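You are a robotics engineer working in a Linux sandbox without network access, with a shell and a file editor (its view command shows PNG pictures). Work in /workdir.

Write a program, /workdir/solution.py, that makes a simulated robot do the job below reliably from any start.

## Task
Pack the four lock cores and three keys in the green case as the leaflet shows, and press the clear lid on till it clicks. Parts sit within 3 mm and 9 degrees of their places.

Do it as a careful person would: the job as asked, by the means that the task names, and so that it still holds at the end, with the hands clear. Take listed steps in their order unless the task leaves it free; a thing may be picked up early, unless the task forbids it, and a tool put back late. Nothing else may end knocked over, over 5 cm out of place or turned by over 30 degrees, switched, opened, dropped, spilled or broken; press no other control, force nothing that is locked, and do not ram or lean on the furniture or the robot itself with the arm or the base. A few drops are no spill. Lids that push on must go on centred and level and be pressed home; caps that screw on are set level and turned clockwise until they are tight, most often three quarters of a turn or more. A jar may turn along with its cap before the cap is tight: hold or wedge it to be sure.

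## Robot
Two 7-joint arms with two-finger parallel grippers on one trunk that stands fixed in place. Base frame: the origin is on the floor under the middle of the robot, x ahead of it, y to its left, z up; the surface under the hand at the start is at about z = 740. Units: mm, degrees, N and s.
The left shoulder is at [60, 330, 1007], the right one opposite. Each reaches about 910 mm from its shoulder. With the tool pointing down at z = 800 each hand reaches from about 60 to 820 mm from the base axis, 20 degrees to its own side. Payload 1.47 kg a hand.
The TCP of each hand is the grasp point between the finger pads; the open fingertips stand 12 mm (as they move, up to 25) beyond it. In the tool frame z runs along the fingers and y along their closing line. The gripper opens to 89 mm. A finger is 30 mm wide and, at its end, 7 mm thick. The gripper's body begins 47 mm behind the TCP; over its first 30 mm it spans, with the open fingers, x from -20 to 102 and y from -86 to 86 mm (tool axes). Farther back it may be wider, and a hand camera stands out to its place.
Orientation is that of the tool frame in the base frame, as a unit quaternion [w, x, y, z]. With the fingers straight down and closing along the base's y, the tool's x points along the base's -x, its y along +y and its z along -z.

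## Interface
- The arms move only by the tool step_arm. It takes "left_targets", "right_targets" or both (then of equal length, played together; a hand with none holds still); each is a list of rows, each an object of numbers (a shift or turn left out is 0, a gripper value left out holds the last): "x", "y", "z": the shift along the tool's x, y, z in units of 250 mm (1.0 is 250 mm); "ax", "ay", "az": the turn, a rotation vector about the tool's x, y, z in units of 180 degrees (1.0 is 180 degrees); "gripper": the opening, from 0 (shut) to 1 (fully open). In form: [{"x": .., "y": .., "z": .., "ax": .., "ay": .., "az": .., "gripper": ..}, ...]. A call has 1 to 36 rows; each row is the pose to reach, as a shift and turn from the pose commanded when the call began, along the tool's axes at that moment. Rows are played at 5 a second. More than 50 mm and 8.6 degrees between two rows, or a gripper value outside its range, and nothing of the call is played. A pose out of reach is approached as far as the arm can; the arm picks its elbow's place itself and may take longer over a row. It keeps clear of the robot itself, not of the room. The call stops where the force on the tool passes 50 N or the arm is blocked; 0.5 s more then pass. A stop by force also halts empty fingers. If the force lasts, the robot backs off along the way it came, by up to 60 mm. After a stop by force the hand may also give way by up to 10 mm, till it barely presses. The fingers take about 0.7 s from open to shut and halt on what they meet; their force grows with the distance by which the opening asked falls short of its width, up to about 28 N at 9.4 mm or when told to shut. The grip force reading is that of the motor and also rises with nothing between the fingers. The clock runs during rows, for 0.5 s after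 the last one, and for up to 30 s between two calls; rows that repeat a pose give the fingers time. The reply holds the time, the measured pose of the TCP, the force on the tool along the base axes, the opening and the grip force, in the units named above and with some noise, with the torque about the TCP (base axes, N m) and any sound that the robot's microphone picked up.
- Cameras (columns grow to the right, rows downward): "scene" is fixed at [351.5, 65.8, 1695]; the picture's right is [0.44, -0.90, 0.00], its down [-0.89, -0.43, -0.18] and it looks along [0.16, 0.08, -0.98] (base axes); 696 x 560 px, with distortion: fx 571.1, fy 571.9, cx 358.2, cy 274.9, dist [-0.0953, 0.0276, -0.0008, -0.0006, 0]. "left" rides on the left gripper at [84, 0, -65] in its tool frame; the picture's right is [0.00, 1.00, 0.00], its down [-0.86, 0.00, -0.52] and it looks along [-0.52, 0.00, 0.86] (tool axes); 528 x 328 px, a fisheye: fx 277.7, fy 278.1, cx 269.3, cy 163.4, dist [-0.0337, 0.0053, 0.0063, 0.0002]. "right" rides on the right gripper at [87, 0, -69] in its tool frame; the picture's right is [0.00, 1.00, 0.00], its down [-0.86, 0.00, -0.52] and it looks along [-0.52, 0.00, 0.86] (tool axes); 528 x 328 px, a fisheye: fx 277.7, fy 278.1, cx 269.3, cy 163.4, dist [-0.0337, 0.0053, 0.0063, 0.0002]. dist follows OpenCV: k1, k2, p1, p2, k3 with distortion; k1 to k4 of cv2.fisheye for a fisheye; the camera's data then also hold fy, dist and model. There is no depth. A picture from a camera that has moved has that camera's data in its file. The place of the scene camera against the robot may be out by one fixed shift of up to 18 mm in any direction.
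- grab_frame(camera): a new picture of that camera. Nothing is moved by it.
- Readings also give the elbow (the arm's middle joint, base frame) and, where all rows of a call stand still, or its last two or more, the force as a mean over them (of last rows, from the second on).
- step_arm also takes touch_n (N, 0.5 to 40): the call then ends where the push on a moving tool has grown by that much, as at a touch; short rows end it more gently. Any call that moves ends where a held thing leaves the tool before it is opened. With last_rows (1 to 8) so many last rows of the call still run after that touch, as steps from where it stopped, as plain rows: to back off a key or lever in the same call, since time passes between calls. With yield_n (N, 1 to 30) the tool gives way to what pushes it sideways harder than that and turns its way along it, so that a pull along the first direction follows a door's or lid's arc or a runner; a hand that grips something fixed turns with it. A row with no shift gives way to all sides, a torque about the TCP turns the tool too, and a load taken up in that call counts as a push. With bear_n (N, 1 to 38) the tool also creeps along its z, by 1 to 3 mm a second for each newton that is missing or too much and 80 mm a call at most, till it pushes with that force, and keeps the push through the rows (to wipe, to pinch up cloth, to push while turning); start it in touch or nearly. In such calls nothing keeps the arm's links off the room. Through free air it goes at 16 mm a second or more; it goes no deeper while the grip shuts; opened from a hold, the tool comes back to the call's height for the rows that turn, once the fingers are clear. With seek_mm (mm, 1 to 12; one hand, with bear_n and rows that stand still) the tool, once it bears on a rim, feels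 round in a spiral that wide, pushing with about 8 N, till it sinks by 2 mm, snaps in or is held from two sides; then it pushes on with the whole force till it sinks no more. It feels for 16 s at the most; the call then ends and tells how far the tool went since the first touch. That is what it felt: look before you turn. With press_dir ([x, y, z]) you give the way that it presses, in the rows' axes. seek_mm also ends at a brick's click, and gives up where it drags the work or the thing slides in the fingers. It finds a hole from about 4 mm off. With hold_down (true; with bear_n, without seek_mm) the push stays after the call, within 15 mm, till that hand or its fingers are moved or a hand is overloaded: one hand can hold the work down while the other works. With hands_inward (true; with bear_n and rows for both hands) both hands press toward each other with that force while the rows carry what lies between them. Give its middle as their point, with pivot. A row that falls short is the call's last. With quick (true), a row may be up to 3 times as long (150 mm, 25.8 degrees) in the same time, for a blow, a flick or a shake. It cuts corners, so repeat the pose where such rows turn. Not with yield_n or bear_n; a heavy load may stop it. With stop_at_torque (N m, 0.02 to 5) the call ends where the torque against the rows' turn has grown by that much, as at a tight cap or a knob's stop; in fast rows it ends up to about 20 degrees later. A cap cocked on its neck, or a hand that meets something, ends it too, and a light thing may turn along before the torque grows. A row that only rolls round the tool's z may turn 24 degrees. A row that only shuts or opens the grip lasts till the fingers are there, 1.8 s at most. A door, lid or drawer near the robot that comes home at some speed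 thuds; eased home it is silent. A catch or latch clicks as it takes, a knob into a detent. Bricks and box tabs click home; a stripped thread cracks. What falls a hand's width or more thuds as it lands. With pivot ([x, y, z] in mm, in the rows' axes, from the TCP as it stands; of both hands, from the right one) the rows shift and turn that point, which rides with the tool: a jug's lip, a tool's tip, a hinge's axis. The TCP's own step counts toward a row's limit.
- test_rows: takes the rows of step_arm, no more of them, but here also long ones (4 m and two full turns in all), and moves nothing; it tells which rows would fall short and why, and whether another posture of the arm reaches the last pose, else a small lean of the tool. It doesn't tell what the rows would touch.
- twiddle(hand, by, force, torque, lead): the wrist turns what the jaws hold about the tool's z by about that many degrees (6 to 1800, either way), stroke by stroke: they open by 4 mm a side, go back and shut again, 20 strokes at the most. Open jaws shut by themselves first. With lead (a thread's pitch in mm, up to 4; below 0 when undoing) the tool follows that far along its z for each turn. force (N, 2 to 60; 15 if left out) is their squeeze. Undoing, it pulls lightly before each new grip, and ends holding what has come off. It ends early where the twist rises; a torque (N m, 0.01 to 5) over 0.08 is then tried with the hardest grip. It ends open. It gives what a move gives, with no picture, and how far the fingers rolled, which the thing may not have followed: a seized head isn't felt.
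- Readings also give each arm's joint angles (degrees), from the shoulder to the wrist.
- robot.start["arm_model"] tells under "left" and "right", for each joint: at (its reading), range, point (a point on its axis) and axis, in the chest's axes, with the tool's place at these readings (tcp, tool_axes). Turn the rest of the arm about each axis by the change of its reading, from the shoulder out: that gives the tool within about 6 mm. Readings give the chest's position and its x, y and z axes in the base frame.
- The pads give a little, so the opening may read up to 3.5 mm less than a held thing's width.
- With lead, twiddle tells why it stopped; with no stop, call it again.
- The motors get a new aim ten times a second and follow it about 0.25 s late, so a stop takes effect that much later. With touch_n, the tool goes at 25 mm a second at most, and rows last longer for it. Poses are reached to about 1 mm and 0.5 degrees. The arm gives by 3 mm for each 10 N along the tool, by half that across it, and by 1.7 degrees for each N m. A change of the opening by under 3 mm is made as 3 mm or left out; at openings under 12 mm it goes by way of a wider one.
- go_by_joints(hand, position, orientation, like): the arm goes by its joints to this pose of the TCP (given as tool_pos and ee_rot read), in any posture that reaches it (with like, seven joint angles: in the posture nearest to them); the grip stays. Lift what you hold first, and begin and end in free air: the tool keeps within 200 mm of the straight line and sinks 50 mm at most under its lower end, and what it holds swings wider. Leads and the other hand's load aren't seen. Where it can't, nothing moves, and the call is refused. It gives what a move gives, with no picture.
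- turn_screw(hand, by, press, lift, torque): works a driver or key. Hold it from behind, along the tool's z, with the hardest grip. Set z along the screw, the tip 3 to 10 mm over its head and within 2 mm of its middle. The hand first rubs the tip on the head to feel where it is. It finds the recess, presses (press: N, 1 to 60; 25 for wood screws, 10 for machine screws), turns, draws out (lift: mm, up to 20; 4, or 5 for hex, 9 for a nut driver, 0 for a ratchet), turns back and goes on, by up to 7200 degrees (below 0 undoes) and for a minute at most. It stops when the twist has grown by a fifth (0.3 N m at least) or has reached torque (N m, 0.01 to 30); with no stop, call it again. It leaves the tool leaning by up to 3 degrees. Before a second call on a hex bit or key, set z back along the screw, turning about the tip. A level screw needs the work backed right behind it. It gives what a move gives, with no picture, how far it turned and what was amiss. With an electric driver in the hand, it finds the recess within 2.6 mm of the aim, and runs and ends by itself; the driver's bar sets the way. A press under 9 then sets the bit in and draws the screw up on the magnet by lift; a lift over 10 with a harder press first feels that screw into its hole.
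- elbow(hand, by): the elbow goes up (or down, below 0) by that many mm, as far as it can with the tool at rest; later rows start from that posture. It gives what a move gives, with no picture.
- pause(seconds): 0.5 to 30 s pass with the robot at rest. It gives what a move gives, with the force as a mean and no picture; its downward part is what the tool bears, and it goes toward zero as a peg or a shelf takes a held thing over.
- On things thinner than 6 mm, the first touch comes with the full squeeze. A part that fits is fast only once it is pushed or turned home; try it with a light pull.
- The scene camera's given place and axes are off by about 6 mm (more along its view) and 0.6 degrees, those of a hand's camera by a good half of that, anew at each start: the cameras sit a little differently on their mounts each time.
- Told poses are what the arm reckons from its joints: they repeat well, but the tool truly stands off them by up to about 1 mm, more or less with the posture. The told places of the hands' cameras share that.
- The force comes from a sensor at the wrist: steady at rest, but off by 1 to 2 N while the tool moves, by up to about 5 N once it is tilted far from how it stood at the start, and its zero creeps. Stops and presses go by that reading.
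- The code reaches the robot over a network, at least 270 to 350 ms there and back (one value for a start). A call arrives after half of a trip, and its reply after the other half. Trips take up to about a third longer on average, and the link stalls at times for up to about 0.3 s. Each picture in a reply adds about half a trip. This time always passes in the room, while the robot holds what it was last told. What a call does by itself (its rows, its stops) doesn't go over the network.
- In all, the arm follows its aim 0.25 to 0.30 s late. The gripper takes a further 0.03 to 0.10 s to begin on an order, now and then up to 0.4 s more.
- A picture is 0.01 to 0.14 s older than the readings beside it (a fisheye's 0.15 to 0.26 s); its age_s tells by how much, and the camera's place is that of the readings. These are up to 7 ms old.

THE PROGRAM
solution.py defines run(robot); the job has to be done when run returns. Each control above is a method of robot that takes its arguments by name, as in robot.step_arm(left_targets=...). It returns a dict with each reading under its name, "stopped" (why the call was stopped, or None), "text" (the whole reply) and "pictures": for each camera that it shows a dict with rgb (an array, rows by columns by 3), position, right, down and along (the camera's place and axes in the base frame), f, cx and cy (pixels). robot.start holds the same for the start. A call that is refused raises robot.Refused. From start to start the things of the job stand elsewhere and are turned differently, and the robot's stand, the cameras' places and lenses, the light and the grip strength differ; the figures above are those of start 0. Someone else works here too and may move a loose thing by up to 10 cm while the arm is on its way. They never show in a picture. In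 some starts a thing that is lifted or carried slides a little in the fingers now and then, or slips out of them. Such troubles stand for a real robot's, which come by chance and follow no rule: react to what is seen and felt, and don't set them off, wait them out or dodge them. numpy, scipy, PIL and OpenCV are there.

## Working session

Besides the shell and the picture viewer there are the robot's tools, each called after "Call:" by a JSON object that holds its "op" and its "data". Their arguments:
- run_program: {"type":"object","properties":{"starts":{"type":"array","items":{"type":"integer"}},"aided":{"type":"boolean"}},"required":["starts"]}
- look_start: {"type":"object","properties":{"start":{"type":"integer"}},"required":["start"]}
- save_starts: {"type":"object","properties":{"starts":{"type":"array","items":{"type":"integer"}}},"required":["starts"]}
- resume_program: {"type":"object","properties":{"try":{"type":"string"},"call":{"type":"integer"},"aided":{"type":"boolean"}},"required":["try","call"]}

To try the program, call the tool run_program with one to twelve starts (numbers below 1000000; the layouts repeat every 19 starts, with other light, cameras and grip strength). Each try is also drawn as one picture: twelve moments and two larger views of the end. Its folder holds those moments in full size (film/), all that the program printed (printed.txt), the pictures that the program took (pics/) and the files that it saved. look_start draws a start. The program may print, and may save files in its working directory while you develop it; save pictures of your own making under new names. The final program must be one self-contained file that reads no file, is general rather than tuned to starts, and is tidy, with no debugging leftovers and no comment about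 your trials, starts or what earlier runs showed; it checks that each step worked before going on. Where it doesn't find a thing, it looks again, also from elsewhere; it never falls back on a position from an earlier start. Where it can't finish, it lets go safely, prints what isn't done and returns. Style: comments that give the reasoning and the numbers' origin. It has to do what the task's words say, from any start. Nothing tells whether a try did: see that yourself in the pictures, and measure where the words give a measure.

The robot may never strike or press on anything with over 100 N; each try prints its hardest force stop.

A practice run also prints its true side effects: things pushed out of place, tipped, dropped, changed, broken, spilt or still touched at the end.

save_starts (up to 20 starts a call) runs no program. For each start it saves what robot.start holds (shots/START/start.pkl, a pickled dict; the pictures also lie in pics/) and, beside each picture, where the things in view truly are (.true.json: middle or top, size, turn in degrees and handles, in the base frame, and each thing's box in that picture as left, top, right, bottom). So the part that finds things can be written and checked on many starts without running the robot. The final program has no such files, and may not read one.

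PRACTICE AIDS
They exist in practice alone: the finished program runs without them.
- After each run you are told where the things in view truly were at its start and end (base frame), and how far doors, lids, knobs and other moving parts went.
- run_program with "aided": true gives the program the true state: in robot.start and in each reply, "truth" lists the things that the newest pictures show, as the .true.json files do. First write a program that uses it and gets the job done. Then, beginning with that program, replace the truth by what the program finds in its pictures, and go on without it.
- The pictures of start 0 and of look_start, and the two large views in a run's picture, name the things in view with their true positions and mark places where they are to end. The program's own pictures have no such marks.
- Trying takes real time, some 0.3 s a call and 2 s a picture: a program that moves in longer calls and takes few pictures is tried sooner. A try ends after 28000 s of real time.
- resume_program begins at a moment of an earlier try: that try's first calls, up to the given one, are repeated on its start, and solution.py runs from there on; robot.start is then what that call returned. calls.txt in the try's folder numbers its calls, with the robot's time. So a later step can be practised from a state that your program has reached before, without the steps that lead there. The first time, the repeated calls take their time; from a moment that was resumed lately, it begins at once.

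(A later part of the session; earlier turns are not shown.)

```bash
cd /workdir/dev; cat p4_things.py
```

```text
# ---------------------------------------------------------------- what is in the way

# An upright obstacle that reaches down to the table: a rectangle, grown all round by a radius.
Block = namedtuple("Block", "x y yaw half_x half_y top radius")


def block(frame, middle, half, top):
    return Block(*frame((*middle, 0))[:2], frame.yaw, *half, top, 0)


def distances(blocks, points):
    """The distance (below 0: depth) of each point to each block."""
    x, y, yaw, half_x, half_y, top, radius = np.array(blocks, np.float32).T[..., None]
    points = np.asarray(points, np.float32).reshape(-1, 3)
    dx, dy, above = points[:, 0] - x, points[:, 1] - y, points[:, 2] - top
    cos, sin = np.cos(np.radians(yaw)), np.sin(np.radians(yaw))
    u, v = np.abs(dx * cos + dy * sin) - half_x, np.abs(dy * cos - dx * sin) - half_y
    aside = np.hypot(np.maximum(u, 0), np.maximum(v, 0)) + np.minimum(np.maximum(u, v), 0) - radius
    return np.where((aside > 0) & (above > 0), np.hypot(aside, above), np.maximum(aside, above))


class Room:
    """The kit's fixtures and the board's neighbours, placed by the case, and the loose things."""

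    def __init__(self, case):
        self.things = []
        self.place(case)

    def place(self, case):
        self.case = level((*case.p[:2], FOAM), case.yaw)
        self.board = board = self.case @ Pose((-CASE_ON_BOARD[0], -CASE_ON_BOARD[1], BOARD - FOAM))
        self.leaflet = board @ Pose((148, 0, TABLE - BOARD))  # as near as it can stand, till it is seen
        self.whole = board((-70, 0, 0)), (230, 375)  # middle and half size of the patch that things may be in
        self.floors = [block(board, (0, 0), (2000, 2000), TABLE), block(board, (0, 0), BOARD_HALF, BOARD)]
        self.foam, self.base = block(case, (0, 0), (26, 59), FOAM), block(case, (0, 0), (29.5, 62.5), 762)
        self.jig = [block(case, (0, y), (38.5, 12), 755.5) for y in (40, -40)] + [block(case, (0, 0), (17, 71.5), 755.5)]
        self.holders = [block(case, (x, 150), (13, 42), 763) for x in (35, -25)]
        self.stands = [block(case, (-25, -138), (8, 41), 763), block(case, (35, -138), (8, 14), 763)]
        self.neighbours = [block(board, (0, 540), (140, 180), 786), block(board, (0, 540), (120, 150), 895),
                           block(board, (40, -520), (200, 150), 781)]  # basket, its heap, folded shirts

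    @property
    def cruise(self):
        """A height clear of the whole kit, on which the lid reaches 808, and of anything stood on end."""
        return max([826] + [thing.block().top + 15 for thing in self.things if not thing.lost])

    def blocks(self, without=None, graze=0):
        """graze lowers what things lie on, for fingertips that may go right down to it."""
        grounds = [ground._replace(top=ground.top - graze) for ground in self.floors + [self.foam]]
        return (grounds + [self.base] + self.jig + self.holders + self.stands + self.neighbours
                + [thing.block() for thing in self.things if thing is not without and not thing.lost])

    def gaps(self, points, blocks):
        """How far the points stay from each block, and from the leaflet, which leans back 20 degrees."""
        paper = self.leaflet.inverse()(points) @ (turn(Y, 20) @ -X)
        return np.r_[distances(blocks, points).min(1), paper.min()]

    def heights(self, points, without=None):
        """What a thing would rest on under each point. Blocks are taken 2 mm slim: a thing that
        touches a wall lies beside it."""
        blocks = self.blocks(without)
        under = distances(blocks, points * [1, 1, 0]) < -2
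        return (under * np.array([[b.top] for b in blocks])).max(0).reshape(points.shape[:-1])

    def bare(self, points, height, room=4):
        """Where a core could rest at this height, with so much room round its middle."""
        on = distances([self.floors[1], self.foam], points * [1, 1, 0])
        ground = {TABLE: on[0] > 4, BOARD: (on[0] < 2) & (on[1] > 0), FOAM: on[1] < 0}[height]
        others = self.stands + self.neighbours + [t.block() for t in self.things if t.packed or (isinstance(t, Lid) and not t.lost)]
        ground &= distances(others + [self.base] * (height != FOAM), points * [1, 1, 0]).min(0) > room
        return (ground & (self.leaflet.inverse()(points)[..., 0].ravel() < -room)).reshape(points.shape[:-1])

    def free_spots(self, thing):
        """Places on the bare table in front of the board, to set a thing down in between."""
        spots = [self.board((-200, y, TABLE - BOARD)) for y in (40, -40, 120, -120, 200)]
        return [spot for spot in spots if all(np.linalg.norm((other.middle - spot)[:2]) > 40 + thing.size + other.size
                                              for other in self.things if other is not thing and not other.lost)]


# ---------------------------------------------------------------- the things to pack

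# Where a thing can be pinched, in its own frame: the point between the pads and their closing
# line; what the jaws then read, and their openings before and after; how far up the pads the point
# should be. A hold with a cost is a makeshift, only good for moving the thing to a better place.
Hold = namedtuple("Hold", "point axis width opening release bite cost")
# A hand's pose on a Hold, in the thing's frame. low: the fingertips go down to the ground.
Grip = namedtuple("Grip", "hold tool cost low")
PITCHES = [sign * pitch for pitch in (6, 12, 18, 24, 30, 36, 45, 55, 65) for sign in (1, -1)] + [0]


def resting(tilts, spins=(0,), step=15):
    """Attitudes, with the thing spun about its own z, tipped by tilt, and headed every way."""
    return [turn(Z, yaw) @ turn(Y, tilt) @ turn(Z, spin) for tilt in tilts for spin in spins for yaw in range(0, 360, step)]


class Thing:
    """Its frame has the origin in the middle of its top, and z up, as it stands in the case.
    Its attitudes are: standing; fallen, on level ground; askew, leaning on something."""
    spins = (0, 180)  # turns about z that leave it looking the same
    shorts = (0, 4, 8, 12)  # how far short of its seat it may be let go, to sink by itself
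    distance, grain = 85, 3.0  # from the TCP for a close look; step of a search
    inside = np.zeros((0, 3))  # points of a known colour
    packed, lost, snags = False, True, 0

    def __init__(self, room, pose):
        self.room, self.pose = room, pose
        self.centre = -self.height / 2 * Z
        self.box = np.array([(-self.half[0], -self.half[1], -self.height), (*self.half, 0)])
        self.size = np.linalg.norm(self.box[1] - self.centre)
        self.points = np.vstack([solid.edges.points for solid in self.solids])
        self.failures = []  # where it was thought to be when a look or a grip did not find it

    @property
    def upright(self):
        return self.pose.R[2, 2] > 0.997

    @property
    def middle(self):
        return self.pose(self.centre)

    def about(self, middle, R):
        return Pose(middle - R @ self.centre, R)

    def resting_on(self, spot, R):
        return self.about(spot - ((self.points - self.centre) @ R[2]).min() * Z, R)

    def block(self):
        points = self.pose(self.points)
        middle, size, yaw = cv2.minAreaRect(points[:, :2].astype(np.float32))
        return Block(*middle, yaw, size[0] / 2, size[1] / 2, points[:, 2].max(), 0)

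    def alike(self, pose):
        """Poses in which it would look the same; a round thing that lies is not rolled."""
        return [pose @ level((0, 0, 0), spin) for spin in (self.spins if pose.R[2, 2] > 0.997 else (0, 180))]

    def fit_to_pack(self, grip):
        """Whether this grip holds it truly enough to bring it into its seat."""
        return grip.hold.cost == 0 and self.upright

    def nests(self):
        """Poses in which it stands sunk in something."""
        return [self.room.case @ Pose(seat + (self.height - self.depth) * Z) for seat in self.seats]

    def grips(self):
        """The ways to take it as it lies. The pads may stand aside of the point, to get past a
        wall, or to take a low thing with the corner of a leaning finger."""
        grips, own = [], self.pose.inverse()
        for hold, side in itertools.product(self.holds, (1,) if self.upright else (1, -1)):
            point, axis = self.pose(hold.point), side * self.pose.R @ hold.axis
            if abs(axis[2]) > 0.55:
                continue
            height = max(point[2] - self.room.heights(point + np.outer((1, -1), hold.width / 2 * axis), self).max(), 1.4) - 0.5
            for pitch in PITCHES:
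                R = attitude(heading(axis) - 90, pitch, np.degrees(np.arcsin(axis[2])))
                slope, steep, places = R[2, 0], -R[2, 2], []
                corner = [(height * abs(slope) - 15) * np.sign(slope)] if height < 4 and pitch else []
                for aside in [0, 5, -5, 9, -9, 12, -12] + corner:
                    bite = (height - 15 * abs(slope) - aside * slope) / steep
                    if bite > min(3.5, 0.95 * height * steep):
                        places.append((aside, min(bite, hold.bite), bite < hold.bite))
                for aside, bite, low in places:
                    tool = own @ Pose(point - R @ (aside, 0, fingertip(hold.width) - bite), R)
                    swept = tool(gripper_skin(hold.opening)) + np.outer((0, 10, 20), own.R[:, 2])[:, None]
                    if (np.abs(swept - self.centre) - (self.box[1] - self.centre)).max(-1).min() > 1:
                        grips.append(Grip(hold, tool, hold.cost + 0.6 * (abs(aside) - abs(places[0][0])), low))
        return sorted(grips, key=lambda grip: grip.cost)

    def edges(self, pose, view):
        """The edges, in its own frame, that a view shows of it at this pose."""
        shown, eye = [], pose.inverse()(view.camera.p)
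        for solid in self.solids:
            shown.append(solid.seen_from(eye))
            for other in self.solids:
                if other is not solid:
                    shown[-1] = shown[-1][~other.hides(shown[-1].points, eye)]
        edges = sum(shown[1:], shown[0])
        sunk = self.room.heights(pose.p[None], self)[0] - pose.p[2] - 1 if pose.R[2, 2] > 0.997 else -self.height - 1
        return edges[edges.points[:, 2] > min(sunk, -10)]

    def matches(self, views, middle, half, kinds):
        """(likeness, pose) where it may be in a patch of the room, in so many kinds of attitude."""
        found = [polish(self, views, pose) for pose in self.nests() if (np.abs(pose.p - middle)[:2] < half).all()]
        counts = np.ceil(np.array(half) / 45).astype(int)
        for tile in itertools.product(*map(range, counts)):
            spot = middle[:2] + ((2 * np.array(tile) + 1) / counts - 1) * half
            for attitudes in (self.standing, self.fallen, self.askew)[:kinds]:
                found += search(self, views, spot, half / counts, attitudes)
        return found

    def taken(self, places):
        """Which of these places for its middle belong to another thing of its kind."""
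        others = [other.middle for other in self.room.things
                  if other is not self and type(other) is type(self) and not other.lost]
        return (np.linalg.norm((places[:, None] - np.reshape(others, (-1, 3)))[..., :2], axis=2) < 11).any(1)

    def sightings(self, views, middle, half, kinds):
        """The best match at each place, best first. Up to three failures near a place tell against it."""
        found, distinct = [], []
        for score, pose in self.matches(views, middle, np.array(half), kinds):
            if not self.taken(pose(self.centre)[None])[0]:
                failures = sum(np.linalg.norm(pose(self.centre) - place) < 18 for place in self.failures)
                found.append((score - 0.05 * min(failures, 3), pose))
        for score, pose in sorted(found, key=lambda pair: -pair[0]):
            if all(np.linalg.norm(pose(self.centre) - other(self.centre)) > 18 for _, other in distinct):
                distinct.append((score, pose))
        return distinct

    def shows_in(self, view):
        """False if the picture shows that it is gone from its pose."""
        return not likeness(self, [view], self.middle[None], self.pose.R[None], 2)[0, 0] < self.least

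    def settle(self, views, pose):
        """The pose, with what the outline leaves open decided."""
        return pose

    def measure(self, views, kinds):
        """Finds it again in close views and, if it is there, measures its pose. Returns its likeness."""
        score, pose = next(iter(self.sightings(views, self.middle, (18, 18), kinds)), (0, None))
        if score < self.least:
            return score
        pose = self.settle(views, pose)
        middle, edges = pose(self.centre), {view: self.edges(pose, view) for view in views}

        def moved(numbers):
            return self.about(middle + numbers[:3], turn(Z, numbers[3]) @ pose.R)

        numbers, _ = fit_edges(views, lambda n, view: edges[view].placed(moved(n)), np.zeros(4), (2, 2, 1, 2), (3, 2, 1.5))
        self.pose = moved(numbers)
        return score


class Core(Thing):
    name, half, height = "lock core", (8.3, 8.3), 27
    seats, depth, push = HOLES, 15, 20  # mm into the foam; N to seat it
    spins, least = range(0, 360, 15), 0.55
    solids = [Solid(disc(8.2), -2.5, 0, shiny=True), Solid(disc(6.05), -27, -1, shiny=True)]
    standing, fallen = [np.eye(3)], resting([84]) + [turn(Y, 180)]  # lying, the thin end sags by 6 degrees
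    askew = resting([30, 62, 100, 115])
    stages = [standing, resting([84], step=30)]
    # By the flange; by the body; by its ends, beside a wall, where it turns to fit jaws that stand askew.
    holds = ([Hold(-1.2 * Z, Y, 16.4, 30, 22.5, 7.5, 0), Hold(-22 * Z, Y, 12.2, 28, 22.5, 5, 6)]
             + [Hold(-13.5 * Z, turn(X, skew) @ turn(Y, 6) @ Z, 27.7, 36, 34, 5.5, 4 + abs(skew) / 6) for skew in (0, 12, -12)])

    def block(self):
        return Block(*self.pose.p[:2], 0, 0, 0, self.pose.p[2], 8.3) if self.upright else super().block()

    def matches(self, views, middle, half, kinds):
        """Steel on the grey table has a faint outline. Its shine is the surer sign, and adds to the likeness."""
        signs, headings = [], np.arange(0, 180, 15)
        for ground in (TABLE, BOARD, FOAM):
            faces, streaks = (Chart((*middle[:2], ground + up), half + 12, 1.5) for up in (self.height, 11))
            bare = self.room.bare(faces.points, ground) & (np.abs(faces.points - middle)[..., :2] < half).all(-1)
            if ground != FOAM:  # there, each slot looks like a keyway
                signs += [(score, Pose(point)) for score, point, _ in peaks(faces, bare * faces.vote(views, face_score, 6), 0.55)]
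            scores = streaks.vote(views, lambda chart, colour: streak_score(chart, colour, headings), 8)
            signs += [(score, self.resting_on(point - 11 * Z, self.fallen[index + end]))
                      for score, point, index in peaks(streaks, bare * scores, 0.6) for end in (0, 12)]
        found = super().matches(views, middle, half, kinds) if max(half) < 150 else []
        for score, pose in sorted(signs, key=lambda sign: -sign[0])[:40]:
            like, pose = polish(self, views, pose)
            found.append((like + 0.3 * (score - 0.4), pose))
        return found


class Key(Thing):
    height, depth, push, least = 48, 21, 15, 0.52
    seats, inside = SLOTS, np.array([(0, y, z) for y in (-7, 0, 7) for z in (-7, -11, -15)], float)
    standing, fallen = [turn(Y, -3)], resting([90]) + resting([78, 90, 102], [90]) + resting([180])[:12]
    askew = resting([78, 102]) + resting([60, 125], [0, 90]) + resting([80, 100], [-40, 40])
    # Flat or on edge with the head toward the robot, the hand can lean nearly in line with it.
    stages = [[turn(Z, yaw) @ turn(Y, -90) @ turn(Z, spin) for yaw in (0, 25, -25) for spin in (0, 90)]]

    def __init__(self, room, pose, brass):
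        self.name, self.half, self.brass = *(("brass key", (1.45, 10.8)) if brass else ("black key", (2.5, 10.8))), brass
        flat = Pose(R=np.array([Y, Z, X]).T)
        # Right halves of the head (a plate with its corners cut off), the shoulder and the blade.
        self.solids = [Solid(half + [(-y, z) for y, z in half[::-1]], -thick, thick, flat) for half, thick in (
            ([(6.4, -20.5), (10.8, -16.1), (10.8, -4.1), (6.7, 0)], self.half[0]),
            ([(5, -25), (5, -19)], 1.15), ([(1.6, -48), (3.6, -45.5), (3.6, -24)], 1.1))]
        # By its faces; by its edges; the same with less play, beside a wall.
        self.holds = [Hold(-9 * Z, X, 2 * self.half[0], 20, 14, 5, 0),
                      Hold(-10 * Z, Y, 21.6, 32, 28, 5, 2), Hold(-10 * Z, Y, 21.6, 27, 26, 5, 5)]
        super().__init__(room, pose)

    def fit_to_pack(self, grip):
        """It won't stand on the table, so it has to go in from wherever it lies level."""
        return self.upright or abs(self.pose.R[2, 2]) < 0.25

    def nests(self):
        return super().nests() + [self.room.case @ Pose(top, self.standing[0]) for top in KEY_STANDS]

    def tint(self, colour):
        """How like its colour these log colours are, 0 to 1."""
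        warmth = colour[..., 0] - colour[..., 2]
        if self.brass:
            return np.clip((warmth - 0.45) / 0.25 + np.maximum(colour[..., 0] - 5.3, 0) * 4, 0, 1)
        return np.clip((4.55 - colour.mean(-1)) / 0.3, 0, 1) * np.clip((0.25 - np.abs(warmth)) / 0.15, 0, 1)


class Lid(Thing):
    name, half, height = "lid", (29.4, 62.3), 47
    seats, depth, push, shorts = [np.zeros(3)], 15, 44, (0,)
    distance, grain, least, WALL = 115, 5.0, 0.5, 2.4
    solids = [Solid(corners((-29.4, -62.3), half)[[0, 2, 3, 1]], -47, -0.2)]
    standing, fallen = resting([0], step=10)[:18], resting([90], step=10)[:18] + resting([90], [90], 10)[:18]
    askew = resting([15, 30, 75], step=10) + resting([12], [90], 10)
    # On its side or its back, it is first stood on end: each move can tip it by a quarter turn.
    stages = [[np.eye(3)], resting([90], [90], 30), resting([90, 180], step=90)]
    # Across it; the same with the closing line tilted, at the end of the arm's reach; from top to rim.
    holds = ([Hold(-11 * Z, X, 58.8, opening, 72, 10, 0) for opening in (76, 70)]
             + [Hold(np.array([0, y, z]), X, 58.8, 76, 72, 10, 3) for y in (0, 25, -25, 52, -52) for z in (-11, -36) if (y, z) != (0, -11)]
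             + [Hold(z * Z, turn(Y, roll) @ X, 58.8, 88, 84, 10, 4) for z in (-14, -33) for roll in (12, -12, 20, -20, 28, -28)]
             + [Hold(np.array([x, y, -23.5]), Z, 47, 66, 62, 10, 3) for x in (24, -24) for y in (0, 57, -57)])

    def edges(self, pose, view):
        """It is clear, so all of its edges show; but the rim shows by its inside where the wall is seen from within."""
        edges, eye = rectangle((0, 0, -0.2), self.half, (8, 16)), pose.inverse()(view.camera.p)
        for axis, sign in itertools.product((0, 1), (1, -1)):
            out, along = sign * np.eye(3)[axis], np.eye(3)[1 - axis] * (self.half[1 - axis] - self.WALL)
            within = eye @ out < self.half[axis] and eye[2] > -self.height
            middle = out * (self.half[axis] - self.WALL * within) - self.height * Z
            edges += line(middle - along, middle + along, (16, 8)[axis])
        outline = self.solids[0].seen_from(eye)
        return edges + outline[np.abs(outline.along[:, 2]) > 0.9][1::3]

    def settle(self, views, pose):
        """The outline is the same both ways up. A green line marks the rim, unless the lid stands on it."""
        def greenness(pose):
            ring, ridges = rectangle((0, 0, -46), (28.6, 61.5), (12, 24)).placed(pose), []
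            for view in views:
                pixels, across = edge_normals(view, ring)
                rgb, seen = view.sample(pixels[:, None] + np.arange(-6, 7)[:, None] * across[:, None])
                green = np.log(rgb[seen.all(1)] + 10) @ (-0.5, 1, -0.5)
                ridges += list(green[:, 3:-3].max(1) - green[:, [0, -1]].max(1))
            return np.clip(np.array(ridges) / 0.06, 0, 1).mean() + 0.3 * (pose.R[2, 2] > 0.7)

        return max((pose, self.about(pose(self.centre), pose.R @ turn(Y, 180))), key=greenness)


# ---------------------------------------------------------------- finding a thing's pose

def likeness(thing, views, middles, turns, slack):
    """How like the thing the pictures look at each of many poses that are near one another, 0 to 1:
    the share of its edges that show, and its colour. One score for each view; nan if out of sight."""
    mean, scores = thing.about(middles.mean(0), turns[0]), []
    for view in views:
        edges = thing.edges(mean, view)
        along = view.project(mean(edges.points + edges.along)) - view.project(mean(edges.points))
        directions = np.round(np.degrees(np.arctan2(along[:, 0], along[:, 1])) / 15).astype(int) % 12
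        points = (np.vstack([edges.points, thing.inside]) - thing.centre) @ turns.transpose(0, 2, 1) @ view.camera.R
        pixels = view.lens(np.float32(points) + np.float32((middles - view.camera.p) @ view.camera.R)[:, None])
        columns, rows = (np.clip(pixels[..., i] + 0.5, 0, view.free.shape[1 - i] - 1).astype(np.int32) for i in (0, 1))
        count = len(directions)
        values = view.edge_maps(slack)[directions, rows[:, :count], columns[:, :count]]
        seen = (values >= 0).sum(1)
        score = np.maximum(values, 0).sum(1) / np.maximum(seen, 1) / 100
        if len(thing.inside):
            inside = rows[:, count:], columns[:, count:]
            score *= 0.5 + 0.5 * thing.tint(np.log(view.rgb[inside] + 10)).mean(1)
            seen *= view.free[inside].all(1)
        scores.append(np.where(seen > 0.6 * count, score, np.nan))
    return np.array(scores)


def consensus(scores):
    """One score from those of the views. What few views see counts for less."""
    return np.nansum(scores, 0) / (np.maximum(np.isfinite(scores).sum(0), 1.5) + 0.15)


def polish(thing, views, pose, askew=False):
    """(likeness, a better pose nearby), by trying random changes that get smaller. Only a
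    thing that is askew may change its tilt and height; that freedom is taken off its score."""
    middle, R, rng = pose(thing.centre), pose.R, np.random.default_rng(0)
    free = [1, 1, askew, askew, askew, pose.R[2, 2] < 0.997 or len(thing.standing) > 1]
    for scale in (1, 0.7, 0.45, 0.3, 0.2):
        changes = rng.normal(size=(150, 6)) * free * scale * (np.arange(150) > 0)[:, None]
        middles = middle + 0.6 * thing.grain * changes[:, :3]
        turns = Rotation.from_rotvec(changes[:, 3:] * thing.grain / thing.size).as_matrix() @ R
        scores = consensus(likeness(thing, views, middles, turns, int(0.7 * thing.grain * scale)))
        best = np.argsort(-scores)[:4]
        middle, R = middles[best].mean(0), Rotation.from_matrix(turns[best]).mean().as_matrix()
    return scores.max() - 0.06 * askew, thing.about(middle, R)


def search(thing, views, middle, half, attitudes):
    """The best few (likeness, pose) of the thing, resting in these attitudes within half of middle."""
    spots = Chart((*middle, 0), half, thing.grain).points.reshape(-1, 3)
    spots = spots[~thing.taken(spots)]
    views = [view for view in views if view.covers(np.r_[middle, BOARD])]
    if not views or not len(spots):
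        return []
    ground = Chart((*middle, 0), half + thing.size + 8, 1.0)
    heights, cells = thing.room.heights(ground.points, thing), np.round(spots - ground.points[0, 0]).astype(int)
    found = []
    for R in attitudes:
        points = (thing.points[::3] - thing.centre) @ R.T
        x, y = np.round(points[:, :2]).astype(int).T
        middles = spots + np.outer((heights[cells[:, :1] + x, cells[:, 1:2] + y] - points[:, 2]).max(1), Z)
        scores = consensus(likeness(thing, views, middles, R[None], round(0.7 * thing.grain)))
        found += [(scores[i], thing.about(middles[i], R)) for i in np.argsort(-scores)[:4]]
    starts = []
    for _, pose in sorted(found, key=lambda pair: -pair[0]):
        if len(starts) < 6 and all(pose.gap(other)[0] > 2 * thing.grain or pose.gap(other)[1] > 20 for other in starts):
            starts.append(pose)
    return [polish(thing, views, pose, attitudes is thing.askew) for pose in starts]
```

```bash
cd /workdir/dev; sed -n 1,300p p5_job.py
```

```text
# ---------------------------------------------------------------- planning

Plan = namedtuple("Plan", "cost hand grip pick place goal final")


def raised(pose, opening, height, load=()):
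    """The pose, lifted till the gripper and its load (points in the tool frame) are that high."""
    lowest = pose(np.vstack([gripper_skin(round(opening)), np.reshape(load, (-1, 3))]))[:, 2].min()
    return pose.shifted(max(height - lowest, 0) * Z)


class Planner:
    """Chooses poses and ways that the arms reach and that keep clear of the room."""

    def __init__(self, room, hands):
        self.room, self.hands = room, hands
        self.rng = np.random.default_rng(0)

    def judge(self, thing):
        """A function that tells how unhandy a pose is for working on this thing: leaning, near
        the arm's limits or near other things. Infinite if it won't do."""
        blocks, cruise = self.room.blocks(thing, graze=2), self.room.cruise

        def cost(hand, pose, opening):
            # Leaning by over 73 degrees, the arm would sweep the table.
            if pose.R[2, 2] > -0.29 or not hand.reaches(pose) or not hand.reaches(raised(pose, opening, cruise)):
                return np.inf
            gaps = self.room.gaps(pose(gripper_skin(round(opening))), blocks)
            if gaps.min() < 2:
                return np.inf
            lean, stretch = np.degrees(np.arccos(min(-pose.R[2, 2], 1))), hand.stretch(pose)
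            return (lean / 10 + np.maximum(7 - gaps, 0).sum() + max(stretch - 590, 0) / 20 + max(400 - stretch, 0) / 30
                    + max(abs(hand.winding(pose) - 180) - 130, 0) / 20)

        return cost

    def stages(self, thing, seat):
        """Lists of (pose, cost) to bring the thing to, the best first: its seat, if one is given, then
        places on the table from which it is easier to go on. With each, whether it is the seat."""
        if seat is not None:
            yield [(pose.shifted(short * Z), short / 3) for short in thing.shorts for pose in thing.alike(seat)], True
        spots = self.room.free_spots(thing)[:3]
        for attitudes in thing.stages:
            poses = [thing.resting_on(spot, R) for spot in spots for R in attitudes]
            yield [(alike, 0) for pose in poses for alike in thing.alike(pose)], False

    def plans(self, thing, seat, favourite, held=None):
        """Ways to bring the thing on, the best first; held is the grip if the favourite hand has it already.
        After each snag chance has more of a say, so that the same failing way isn't tried again."""
        cost = self.judge(thing)
        starts = thing.alike(thing.pose) if thing.upright else [thing.pose]
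        grips = [held] if held else thing.grips()
        picks = functools.lru_cache(maxsize=None)(lambda hand, index: [(0, hand.aim)] if held else [
            (price, pose) for pose in (start @ grips[index].tool for start in starts)
            for price in [cost(hand, pose, grips[index].hold.opening)] if price < np.inf])
        for goals, final in self.stages(thing, seat):
            plans = []
            for (index, grip), hand in itertools.product(enumerate(grips), [favourite] if held else self.hands):
                if any(plan.cost < grip.cost for plan in plans):
                    break
                if (final and not thing.fit_to_pack(grip)) or not picks(hand, index):
                    continue
                choices, basis = [], grip.cost + (hand is not favourite) + self.rng.uniform(0, 3 * thing.snags)
                for goal, extra in goals:
                    place = goal @ grip.tool
                    extra += basis + cost(hand, place, grip.hold.release)
                    choices += [Plan(price + extra + abs(hand.winding(pick) - hand.winding(place)) / 200, hand, grip,
                                     pick, place, goal, final) for price, pick in picks(hand, index) if extra < np.inf]
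                plans += sorted(choices, key=lambda plan: plan.cost)[:2]
            yield from sorted(plans, key=lambda plan: plan.cost)[:10]

    def fingertips_on(self, hand, thing, point, shift=0):
        """The handiest pose, with its cost, that has the shut fingertips on this point of the thing
        and can follow it by shift."""
        cost, yaw, options = self.judge(thing), split(hand.aim.R)[0], []
        for R in [hand.aim.R] + [attitude(yaw + spin, pitch) for spin in range(0, 360, 30) for pitch in range(-30, 31, 10)]:
            tips = corners((-15, -7, fingertip(0)), (15, 7, fingertip(0))) @ R.T
            pose = Pose(point - tips[tips[:, 2] < tips[:, 2].min() + 0.5].mean(0), R)
            worst = max(cost(hand, pose.shifted(share * shift), 0) for share in (0, 0.5, 1))
            options.append((worst + hand.aim.gap(pose)[1] / 30, pose))
        return min(options, key=lambda option: option[0])

    def drag(self, thing):
        """(hand, pose, shift) to slide a thing that can't be gripped into the open with the fingertips, or None."""
        points, spot, shifts = thing.pose(thing.points), thing.pose(thing.holds[0].point), []
        spot[2] = points[np.linalg.norm((points - spot)[:, :2], axis=1) < thing.size / 2, 2].max()
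        passable = np.maximum(points[:, 2] + 2.5, self.room.heights(points, thing) + 0.1)
        walls = [b for b in self.room.blocks(thing) if b.top > points[:, 2].min() + 2] + [self.room.floors[1]]
        for length, angle in itertools.product((25, 45, 70), range(0, 360, 15)):
            shift = length * spoke(angle)
            swept = points + np.linspace(0.2, 1, 8)[:, None, None] * shift
            if (self.room.heights(swept, thing) < passable).all():
                space = min(np.abs(distances(walls, (spot + shift) * [1, 1, 0])).min(), 35)
                shifts.append((length / 10 + shift[0] / 15 - space + self.rng.uniform(0, 3 * thing.snags), shift))
        for _, shift in sorted(shifts, key=lambda pair: pair[0])[:8]:
            options = [(cost + np.linalg.norm(aside) / 2, hand, pose) for hand in self.hands
                       for aside in [0 * X] + [7 * spoke(angle) for angle in range(0, 360, 60)]
                       for cost, pose in [self.fingertips_on(hand, thing, spot + aside, shift)] if cost < np.inf]
            if options:
                return (*min(options, key=lambda option: option[0])[1:], shift)
        return None

    def viewpoints(self, hand, target, like, distance, count):
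        """Up to count poses that see the target ahead of the fingers from different sides, the
        first as like the given attitude as can be."""
        outward, found, sights = np.cross(unit((target - hand.shoulder) * [1, 1, 0]), Z), [], []
        blocks, cruise, points = self.room.blocks(), self.room.cruise, gripper_skin(round(hand.opening))
        changes = itertools.product(range(0, 41, 5), range(-180, 180, 20), range(-60, 41, 10))
        for lean, spin, tilt in sorted(changes, key=lambda c: c[0] + abs(c[1]) / 4 + abs(c[2])):
            R = turn(outward, lean) @ turn(Z, spin) @ like @ turn(Y, -tilt)
            pose = Pose(target - R @ (10, 0, distance), R)
            sight = unit(pose(CAMERA) - target)
            if (R[2, 2] < -0.72 and sight[2] > 0.7 and all(sight @ other < 0.88 for other in sights)
                    and hand.reaches(pose) and hand.reaches(raised(pose, hand.opening, cruise))
                    and self.room.gaps(pose(points), blocks).min() > 12):
                found.append(pose)
                sights.append(sight)
                if len(found) == count:
                    break
        return found

    def ways(self, hand, goal, thing=None, load=()):
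        """Lists of poses that lead up, over and down to the goal: straight, higher, or with the
        turn made in the open, in front of the case."""
        points = np.vstack([gripper_skin(round(hand.opening)), np.reshape(load, (-1, 3))])
        blocks, start = self.room.blocks(thing), hand.aim
        a, b = (raised(pose, hand.opening, self.room.cruise, load) for pose in (start, goal))
        least = min(10, *(self.room.gaps(pose(points), blocks).min() - 1 for pose in (a, b)))
        middle = (a.p + b.p) / 2
        detours = [[], [Pose(middle + 50 * Z, a.R), Pose(middle + 50 * Z, b.R)]]
        for ahead, up in ((-60, 30), (-160, 70)):
            spot = [self.room.board.p[0] + ahead, np.clip(middle[1], -150, 150), max(a.p[2], b.p[2]) + up]
            detours.append([Pose(spot, a.R), Pose(spot, b.R)])
        for detour in detours:
            if all(hand.stretch(pose) < REACH + 6 and self.room.gaps(pose(points), blocks).min() > least
                   for pose in hand.path(a, detour + [b], 25)):
                yield [pose for pose in [a] + detour + [b] if min(pose.gap(start)[0], pose.gap(goal)[0]) > 1] + [goal]


# ---------------------------------------------------------------- the job

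class Job:
    def __init__(self, robot):
        self.robot = robot
        self.hands = [Hand(robot, "left"), Hand(robot, "right")]
        self.busy = None  # the one arm that is not parked
        self.room = self.planner = None
        self.held = None  # the thing in the busy hand, and the grip
        self.surveys = 0
        self.to_do = list(ORDER)

    # ---- moving about

    @staticmethod
    def parking(hand):
        """Beside the board and well above it, clear of the other arm and of the scene camera's view."""
        return Pose((580, 440 * hand.sign, 990), attitude(90 * hand.sign))

    def park(self):
        hand = self.busy
        if hand is not None:
            self.travel(hand, self.parking(hand))
            if abs(hand.joints[2]) > 25:
                hand.reset_posture(self.parking(hand))
            self.busy = None

    def take_turn(self, hand):
        if self.busy is not hand:
            self.park()
        self.busy = hand

    def load(self):
        """The held thing, and points all over it in the tool frame."""
        if self.held is None:
            return None, ()
        thing, grip = self.held
        return thing, grip.tool.inverse()(thing.points)

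    def rise(self, hand, height=None):
        goal = raised(hand.aim, hand.opening, height or self.room.cruise, self.load()[1])
        if goal.p[2] > hand.aim.p[2] + 0.5:
            hand.move(goal, step=25)

    def travel(self, hand, goal):
        self.take_turn(hand)
        hand.raise_elbow()
        for way in self.planner.ways(hand, goal, *self.load()):
            if hand.can_follow(way):
                return hand.move(*way)
        raise Trouble(f"no clear way for the {hand.side} arm")

    def open_to(self, hand, opening):
        """Takes the hand up to where its fingers can move freely, and sets them."""
        self.take_turn(hand)
        self.rise(hand)
        if abs(hand.opening - opening) > 3:
            hand.set_opening(opening)

    # ---- finding things

    def look_at(self, hand, target, like, distance, count=1):
        """Up to count pictures of the target from different sides, the last with the hand about as in like."""
        views = []
        self.take_turn(hand)
        for pose in self.planner.viewpoints(hand, target, like, distance, count)[::-1]:
            way = next(filter(hand.can_follow, self.planner.ways(hand, pose)), None)
            if way is not None:
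                hand.move(*way)
                views.append(hand.look())
                hand.raise_elbow()
        return views

    def find_kit(self):
        for hand in self.hands:
            hand.reset_posture(self.parking(hand))
        board = find_board([View(self.robot.grab_frame(camera="scene")["pictures"]["scene"])])
        for hand, x in itertools.product(self.hands, (520, 400)):
            if board is None:
                hand.move(Pose((x, 120 * hand.sign, 1080), attitude(90 * hand.sign, -15)))
                board = find_board([hand.look()])
                hand.move(self.parking(hand))
        if board is None:
            raise Trouble("the kit's board was not found")
        self.room = Room(board @ Pose((*CASE_ON_BOARD, FOAM - BOARD)))
        self.planner = Planner(self.room, self.hands)

    def calibrate(self, hand):
        """The camera sits some millimetres off its told place: look at the case from all round."""
        yaw = 90 * hand.sign
        for distance, reach in ((170, 60), (220, 110)):
            spots = [spot_case(view, self.room.case, reach)
                     for view in self.look_at(hand, self.room.case.p, attitude(yaw, -25), distance)]
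            if not spots or spots[0] is None:
                continue
            self.room.place(spots[0])
            views = []
            for like in (attitude(yaw, -20), attitude(yaw, 10), attitude(180, -10), attitude(-yaw)):
                views += self.look_at(hand, self.room.case.p, like, distance / 2)
            result = calibrate(views, self.room.case)
            if result is not None:
                hand.mount, hand.case = result
                return self.room.place(hand.case)
        raise Trouble(f"the {hand.side} hand's camera did not find the case")

    def sweep(self, hand):
        """Pictures from above of this hand's half of the table, each survey from other places."""
        views, (ahead, aside) = [], [(-30, 0), (-120, -55), (20, 30), (-170, 0)][self.surveys % 4]
        self.open_to(hand, FULL_OPENING)
        for y in (0, 110, 220, 330):
            target = self.room.board((ahead, (y + aside) * hand.sign, 0))
            views += self.look_at(hand, target, attitude(90 * hand.sign, -20), 190)
        return views

    def survey(self):
        self.surveys += 1
        return [view for hand in sorted(self.hands, key=lambda hand: hand is not self.busy) for view in self.sweep(hand)]

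    def take_stock(self):
        """Notes where the things are. The keys' stands are part of the board."""
        room, views = self.room, []
        for hand in self.hands[::-1]:
            self.calibrate(hand)
            views += self.sweep(hand)
        room.leaflet = find_leaflet(views, room.board) or room.leaflet
        room.things = [Key(room, room.case @ Pose(top, Key.standing[0]), top[0] > 0) for top in KEY_STANDS]
        for key in room.things:
            key.lost = False
        for kind, count in ((Lid, 1), (Core, len(HOLES))):
            things = [kind(room, room.case) for _ in range(count)]
            for thing, (score, pose) in zip(things, things[0].sightings(views, *room.whole, 1)):
                thing.pose, thing.lost = pose, score < thing.least
                log("stock", thing.name, round(score, 2), thing.middle.round(), thing.upright)
            room.things += things

    def nearest(self, point):
        return min(self.hands, key=lambda hand: np.linalg.norm(point - hand.shoulder) - 40 * (hand is self.busy))

    def inspect(self, thing, plan=None):
        """Measures the thing from close by, last from about where the plan's hand will take it,
        so that the arm's own errors cancel. Returns its likeness; it is lost if that is too low."""
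        plain = thing.upright and not thing.lost
        hand = plan.hand if plan else self.nearest(thing.middle)
        self.open_to(hand, plan.grip.hold.opening if plan and plain else 40)
        like = attitude(split(plan.pick.R)[0] if plan else 90 * hand.sign, -10)
        views = self.look_at(hand, thing.pose.p if plain else thing.middle, plan.pick.R if plan and plain else like,
                             thing.distance, 2 if plain else 4)
        before = thing.pose
        score = thing.measure(views, 1 if plain else 3) if len(views) > 1 else 0
        thing.lost = score < thing.least
        log("measured", thing.name, len(views), round(score, 2), "LOST" * int(thing.lost), thing.middle.round(1), "moved", round(before.gap(thing.pose)[0], 1), "tilt", round(np.degrees(np.arccos(np.clip(thing.pose.R[2, 2], -1, 1)))), round(heading(thing.pose.R[:, 2])))
        return score

    def hunt(self, thing):
        """Looks for a lost thing round where it was last, then all over the table. Clutter can
        pass for it, but only just: such a find is taken only if nothing better turns up."""
        last, finds = np.r_[thing.middle[:2], BOARD], []
        hand = self.nearest(last)
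        self.open_to(hand, FULL_OPENING)
```

```bash
cd /workdir/dev; sed -n 300,600p p5_job.py; cat x2.py rec.py
```

```text
        self.open_to(hand, FULL_OPENING)
        views = self.look_at(hand, last, attitude(90 * hand.sign, -20), 170, 4)
        for half, kinds, margin in ((70, 3, 0.05), (135, 2, -0.04), (None, 2, -0.04), (None, 2, -0.04)):
            patch = (last, (half, half)) if half else self.room.whole
            sightings = thing.sightings(views if half else self.survey(), *patch, kinds)
            log("hunt", thing.name, half, len(views), [(round(s, 2), p(thing.centre).round().astype(int).tolist()) for s, p in sightings[:4]])
            for score, pose in sightings[:3]:
                if score > thing.least + margin and all(pose.gap(find)[0] > 8 for _, find in finds):
                    thing.pose, thing.lost = pose, True
                    finds.append((self.inspect(thing), thing.pose))
                    if finds[-1][0] > thing.least + 0.1:
                        return
            score, thing.pose = max(finds, key=lambda find: find[0], default=(0, None))
            thing.lost = score < thing.least
            if not thing.lost and not half:
                return
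        thing.failures += [pose(thing.centre) for _, pose in finds]
        thing.pose = Pose(last)
        raise Trouble(f"a {thing.name} is nowhere to be seen")

    # ---- handling

    def choose(self, thing, seat):
        """The best plan that the robot can follow, or None."""
        for plan in self.planner.plans(thing, seat, self.busy):
            self.take_turn(plan.hand)
            over = [raised(pose, plan.grip.hold.opening, self.room.cruise) for pose in (plan.pick, plan.place)]
            if plan.hand.can_follow([over[0], plan.pick, over[0], over[1], plan.place]):
                log("plan", thing.name, plan.hand.side, "hold", [h is plan.grip.hold for h in thing.holds].index(True), "low" * int(plan.grip.low), "final", plan.final, "cost", round(plan.cost, 1), "pick", att(plan.pick), "place", att(plan.place), "goal", (plan.goal.p - self.room.case.p).round(1))
                return plan
            log("refused", plan.hand.side, att(plan.pick), att(plan.place))
        return None

    def miss(self, thing, text):
        thing.failures.append(thing.middle)
        return Trouble(text)

    def pick(self, thing, plan):
        hand, grip, hold = plan.hand, plan.grip, plan.grip.hold
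        self.open_to(hand, hold.opening)
        self.travel(hand, raised(plan.pick, hold.opening, min(self.room.cruise, thing.block().top + 25)))
        if not thing.shows_in(hand.look()) and thing.snags % 3 < 2:
            raise Trouble(f"the {thing.name} seems to have been moved")
        if grip.low:
            # The arm's height is good to 1 mm only: feel for the ground, and stay just off it.
            if hand.feel(plan.pick.shifted(3 * Z), 4, 5) and not hand.feel(plan.pick.shifted(-3 * Z), 2.5, 0.7):
                log("ground", (hand.pose.p - plan.pick.p).round(1), hand.force)
                hand.move(hand.aim.shifted(0.5 * Z))
        else:
            hand.feel(plan.pick, 5, 5)
        hand.rest()
        off = plan.pick.inverse()(hand.pose.p)
        if np.linalg.norm(off) > 3.5:
            raise self.miss(thing, f"the fingers met something on the way to the {thing.name}")
        hand.set_opening(0)
        log("gripped", hand.opening, hand.squeeze, hand.force, "off", off.round(1))
        if not -2.2 < hand.opening - hold.width < (12 if hold.cost and hold.width > 40 else 1.5):
            raise self.miss(thing, f"the grip on the {thing.name} reads {hand.opening} mm")
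        # The jaws centre it; along the pads it is wherever the hand came to rest.
        self.held = thing, grip._replace(tool=grip.tool @ Pose(off * [1, 0, 1]))
        self.rise(hand)
        self.check_hold(hand)

    def holding(self, hand):
        return self.held is not None and hand.opening > 0.6 * self.held[1].hold.width

    def check_hold(self, hand):
        if not self.holding(hand):
            raise Trouble(f"the {self.held[0].name} slipped out of the fingers")

    def let_go(self, hand, pose):
        thing, grip = self.held
        hand.set_opening(grip.hold.release)
        thing.pose, thing.failures, self.held = pose, [], None

    def set_down(self, hand, goal):
        """Sets the held thing down by touch."""
        place = goal @ self.held[1].tool
        self.travel(hand, place.shifted(25 * Z))
        self.check_hold(hand)
        if hand.feel(place.shifted(8 * Z), 4, 5):
            hand.feel(place.shifted(-10 * Z), 3, 1.2)
        log("set down", (hand.pose.p - place.p).round(1), hand.force, hand.opening)
        self.let_go(hand, goal)
        self.rise(hand)

    def drag(self, thing):
        drag = self.planner.drag(thing)
        if drag is None:
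            raise self.miss(thing, f"there is no way to get at the {thing.name}")
        hand, pose, shift = drag
        self.open_to(hand, 0)
        self.travel(hand, pose.shifted(15 * Z))
        if hand.feel(pose.shifted(-8 * Z), 2.5, 1.2):
            raise self.miss(thing, f"the fingertips did not find the {thing.name}")
        log("drag", shift.round(), att(pose), (hand.pose.p - pose.p).round(1), hand.force)
        start = hand.pose.p
        # 6 N on the rubbery fingertips takes it along; the first rows let the push build up.
        hand.play([hand.aim] * 4 + hand.path(hand.aim, [hand.aim.shifted(shift)], 4), tolerance=0,
                  bear_n=6, touch_n=20, press_dir=(-hand.aim.R[2]).tolist())
        log("dragged", (hand.pose.p - start).round(1), hand.force, hand.stopped)
        thing.pose, thing.lost = thing.pose.shifted(0.7 * shift), True
        self.rise(hand)

    def aim_at_case(self, hand):
        """The case's pose as this arm reckons it in this posture."""
        view, (held, load) = hand.look(), self.load()
        if not isinstance(held, Lid):
            view.hide(hand.pose(load))
        for thing in self.room.things:
            if thing.packed:
                view.hide(thing.pose(corners((*thing.box[0][:2], thing.depth - thing.height), thing.box[1])))
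        case, agreement = fit_case([view], hand.case)
        log("case", (case.p - hand.case.p).round(1), round(case.yaw - hand.case.yaw, 2), round(agreement, 2))
        return case if agreement > 0.5 and case.gap(hand.case)[0] < 5 else hand.case

    def insert(self, hand, goal):
        """Puts the held thing into its seat. Where it lands on the rim instead, it is lifted
        and tried a little aside, mostly along the pads, where it may have slid."""
        thing, grip = self.held
        self.travel(hand, raised(goal @ grip.tool, hand.opening, self.room.cruise, self.load()[1]))
        self.check_hold(hand)
        case = self.aim_at_case(hand)
        goal = case @ self.room.case.inverse() @ goal
        place = goal @ grip.tool
        way_in = case.p[2] - (goal.p[2] - thing.height)
        along, across = unit(np.cross(place.R[:, 1], Z)), unit(place.R[:, 1] * [1, 1, 0])
        hand.move(place.shifted((hand.aim.p[2] - place.p[2]) * Z))
        hand.feel(place.shifted((way_in + 6) * Z), 4, 5)
        hand.rest()
        error = (place.p - hand.pose.p) * [1, 1, 0]
        hand.aim = hand.pose
        log("above", error.round(1))
        # A key that is held by its edges pivots under a small push, and its slot is narrow that way.
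        delicate, misses = grip.hold.cost > 0, []
        force, step, scale = (2.5, 0.7, 0.5) if delicate else (7, 1.5, 1)
        for a, b in SEARCH:
            spot = place.shifted(scale * a * along + b * across)
            hand.move(spot.shifted((hand.aim.p[2] - spot.p[2]) * Z))
            arrived = hand.feel(spot, force, step)
            self.check_hold(hand)
            depth = way_in - (hand.pose.p[2] - spot.p[2])
            log("poke", a, b, arrived, round(depth, 1), "of", round(way_in, 1), hand.force, (hand.pose.p - spot.p).round(1))
            if arrived or depth > max(misses, default=2) + 4:
                return self.let_go(hand, goal.shifted((way_in - thing.depth) * Z))
            misses.append(depth)
            if delicate and depth > misses[0] + 2:
                break
            hand.move(hand.aim.shifted((3 + max(depth, 0)) * Z))
        raise Trouble(f"the {thing.name} did not go into its seat")

    def touch_top(self, hand, top):
        """Comes down with shut fingers till they touch; returns how far above top (a pose) that was."""
        if hand.feel(top.shifted(4 * Z), 3, 3):
            hand.feel(top.shifted(-6 * Z), 2.5, 1)
        return hand.pose.p[2] - top.p[2]

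    def press_home(self, hand, thing):
        """Feels with the shut fingertips how high the thing stands in its seat, and presses it down
        if need be. Tells whether it is home: at its height, and the lid after a click."""
        self.open_to(hand, 0)
        cost, top = self.planner.fingertips_on(hand, thing, thing.pose.p)
        if cost == np.inf:
            raise Trouble(f"the {thing.name} in the case is out of reach")
        self.travel(hand, top.shifted(22 * Z))
        proud, clicks = self.touch_top(hand, top), isinstance(thing, Lid)
        log("felt", round(proud, 1), hand.force, att(top))
        if -3 < proud < thing.depth - 2 and (clicks or proud > 1.5):
            for _ in range(30):  # the arm gives 0.3 mm per N, so each step adds about 5 N at most
                hand.play([hand.aim.shifted(-1.5 * Z)], tolerance=20)
                log("press", hand.force, round(hand.pose.p[2] - top.p[2], 1), hand.heard, hand.stopped)
                if hand.stopped or abs(hand.force[2]) > thing.push - 4 or (clicks and "snap" in hand.heard):
                    break
            hand.move(top.shifted((max(proud, 0) + 5) * Z))
            proud = self.touch_top(hand, top)
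            log("felt again", round(proud, 1))
        self.rise(hand)
        return -5 < proud < 2.5 and (not clicks or "snap" in hand.heard)

    def recover(self):
        """Gets the busy hand empty and up. What it still holds is set down on the table."""
        hand = self.busy
        if hand is None:
            return
        if self.held is not None:
            thing, grip = self.held
            hand.rest()
            if self.holding(hand):
                self.rise(hand)
                for plan in itertools.islice(self.planner.plans(thing, None, hand, grip), 1):
                    return self.set_down(hand, plan.goal)
            thing.pose, thing.lost, self.held = hand.pose @ grip.tool.inverse(), True, None
        if hand.squeeze > 5 and hand.opening > 1:
            hand.set_opening(hand.opening + 8)
        self.rise(hand)

    def free_seats(self, thing):
        seats = thing.nests()[:len(thing.seats)]
        if isinstance(thing, Key):
            seats = seats[2:] if thing.brass else seats[:2]
        return [seat for seat in seats if all(other.pose.gap(seat)[0] > 8 for other in self.room.things if other.packed)]

    def advance(self, thing):
        """One move with the thing: into its seat if that can be, else to where it is easier to take."""
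        seats = self.free_seats(thing)
        if not thing.lost:
            self.inspect(thing, self.choose(thing, seats[0]))
        if thing.lost:
            self.hunt(thing)
        sunk = [seat for seat in seats if thing.upright and np.linalg.norm((thing.pose.p - seat.p)[:2]) < 4]
        if sunk and thing.snags % 3 == 1:
            hand, thing.pose = self.busy, sunk[0]
        else:
            seat, measurer = sunk[0] if sunk else seats[0], self.busy
            plan = self.choose(thing, seat)
            if plan is not None and plan.hand is not measurer:
                if self.inspect(thing, plan) < thing.least:
                    raise Trouble(f"the {thing.name} is not where it was")
                plan = self.choose(thing, seat)
            if plan is None:
                return self.drag(thing)
            hand = plan.hand
            self.pick(thing, plan)
            if not plan.final:
                thing.snags = 0
                return self.set_down(hand, plan.goal)
            hand.heard = ""
            self.insert(hand, plan.goal)
        thing.packed = self.press_home(hand, thing)
        if not thing.packed:
            thing.lost = True
            raise Trouble(f"the {thing.name} is not home in its seat")

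    def pack(self, name):
        """Brings one more thing of this name into the case: the easiest, and another if that one snags often."""
        things = sorted((thing for thing in self.room.things if thing.name == name and not thing.packed),
                        key=lambda thing: (thing.lost, not thing.upright, -thing.pose.p[1]))
        for _ in range(20):
            thing = min(things, key=lambda thing: thing.snags // 4)
            try:
                self.recover()
                self.advance(thing)
            except (Trouble, self.robot.Refused) as trouble:
                print(f"{trouble}; trying again")
                thing.snags += 1
            if thing.packed:
                return
        raise Trouble(f"gave up on a {name}")

    def run(self):
        self.find_kit()
        self.take_stock()
        while self.to_do:
            self.pack(self.to_do[0])
            self.to_do.pop(0)
        self.park()


ORDER = [Core.name] * 4 + ["black key"] * 2 + ["brass key", Lid.name]  # as in the leaflet
SEARCH = ([(0, 0), (2, 0), (-2, 0), (0, 1.5), (0, -1.5), (4, 0), (-4, 0), (2, 1.5), (-2, -1.5), (2, -1.5), (-2, 1.5)]
          + [(a * sign, 0) for a in (6, 8, 10) for sign in (1, -1)])


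def run(robot):
    job = Job(robot)
    try:
        job.run()
        print("The cores and keys are packed and the lid has clicked.")
    except (Trouble, robot.Refused) as trouble:
        print(f"Stopped: {trouble}. Not done: {', '.join(job.to_do) or 'parking the arm'}.")
        for _ in range(3):
            try:
                job.recover()
                return job.park()
            except (Trouble, robot.Refused) as trouble:
                print(f"The hand is not clear yet: {trouble}.")


# ---- test extra: drops things on the way
_travel=Job.travel
_P={'lock core':0.1,'black key':0.7,'brass key':0.7,'lid':0.5}
def _t(self,hand,goal):
    if not hasattr(self,'_rng'):
        self._rng=np.random.default_rng(int(self.robot.start['pictures']['scene']['rgb'][::7,::7].sum())); self._seen=set()
    if self.held is not None and id(self.held[0]) not in self._seen:
        th=self.held[0]; self._seen.add(id(th))
        if self._rng.random()<_P[th.name]:
            way=next(filter(hand.can_follow,self.planner.ways(hand,goal,*self.load())))
            path=hand.path(hand.aim,way); k=self._rng.integers(1,max(2,len(path)))
            hand.play(path[:k]); hand.set_opening(self.held[1].hold.width+8); log('INJECT',th.name,k,len(path),hand.pose.p)
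            hand.set_opening(0)
            raise Trouble('dropped on purpose')
    return _travel(self,hand,goal)
Job.travel=_t


# ---- development wrapper: records every call
import pickle as _pk, time as _tm, traceback as _tb
_cur=[None]
def att(p):
    y,l=split(p.R); return (int(round(y)),int(round(np.degrees(np.linalg.norm(l)))),int(round(np.degrees(np.arcsin(-p.R[2,0])))))
def log(*a):
    r=_cur[0]; f=open('log.txt','a'); print('[%d|%d]'%(len(r.log)-1,r.clock),*[str(x).replace('np.float64','') for x in a],file=f); f.close()
_print=print
def print(*a,**k):
    _print(*a,**k)
    if 'file' not in k: log('>>',*a)
class _Rec:
    def __init__(s,r): s._r=r; s.start=r.start; s.Refused=r.Refused; s.log=[('start',{},s._strip(r.start))]; s.tag=None; s.clock=0
    def _strip(s,d):
        d=dict(d); d['pictures']={c:{k:v for k,v in p.items() if k!='rgb'} for c,p in d.get('pictures',{}).items()}; return d
    def __getattr__(s,n):
        f=getattr(s._r,n)
        def g(**k):
            try: d=f(**k)
            except s.Refused as e:
                s.log.append((n,k,{'refused':str(e),'pictures':{}})); log('REFUSED',n,e); raise
            e=s._strip(d); e['tag']=_tb.extract_stack(limit=6)[::-1][1:]; e['tag']=[x.name for x in e['tag']]; s.log.append((n,k,e)); s.clock=d.get('clock',s.clock)
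            if d.get('stopped') and 'as much as was asked' not in str(d['stopped']) or d.get('heard'): log('**',n,d.get('stopped'),d.get('heard'))
            return d
        return g
_run=run
def run(robot):
    r=_Rec(robot); _cur[0]=r; t=_tm.time(); c=_tm.process_time()
    try: _run(r)
    except Exception: log(_tb.format_exc()); raise
    finally: log('real',int(_tm.time()-t),'cpu',int(_tm.process_time()-c)); _pk.dump(r.log,open('log.pkl','wb'))
```

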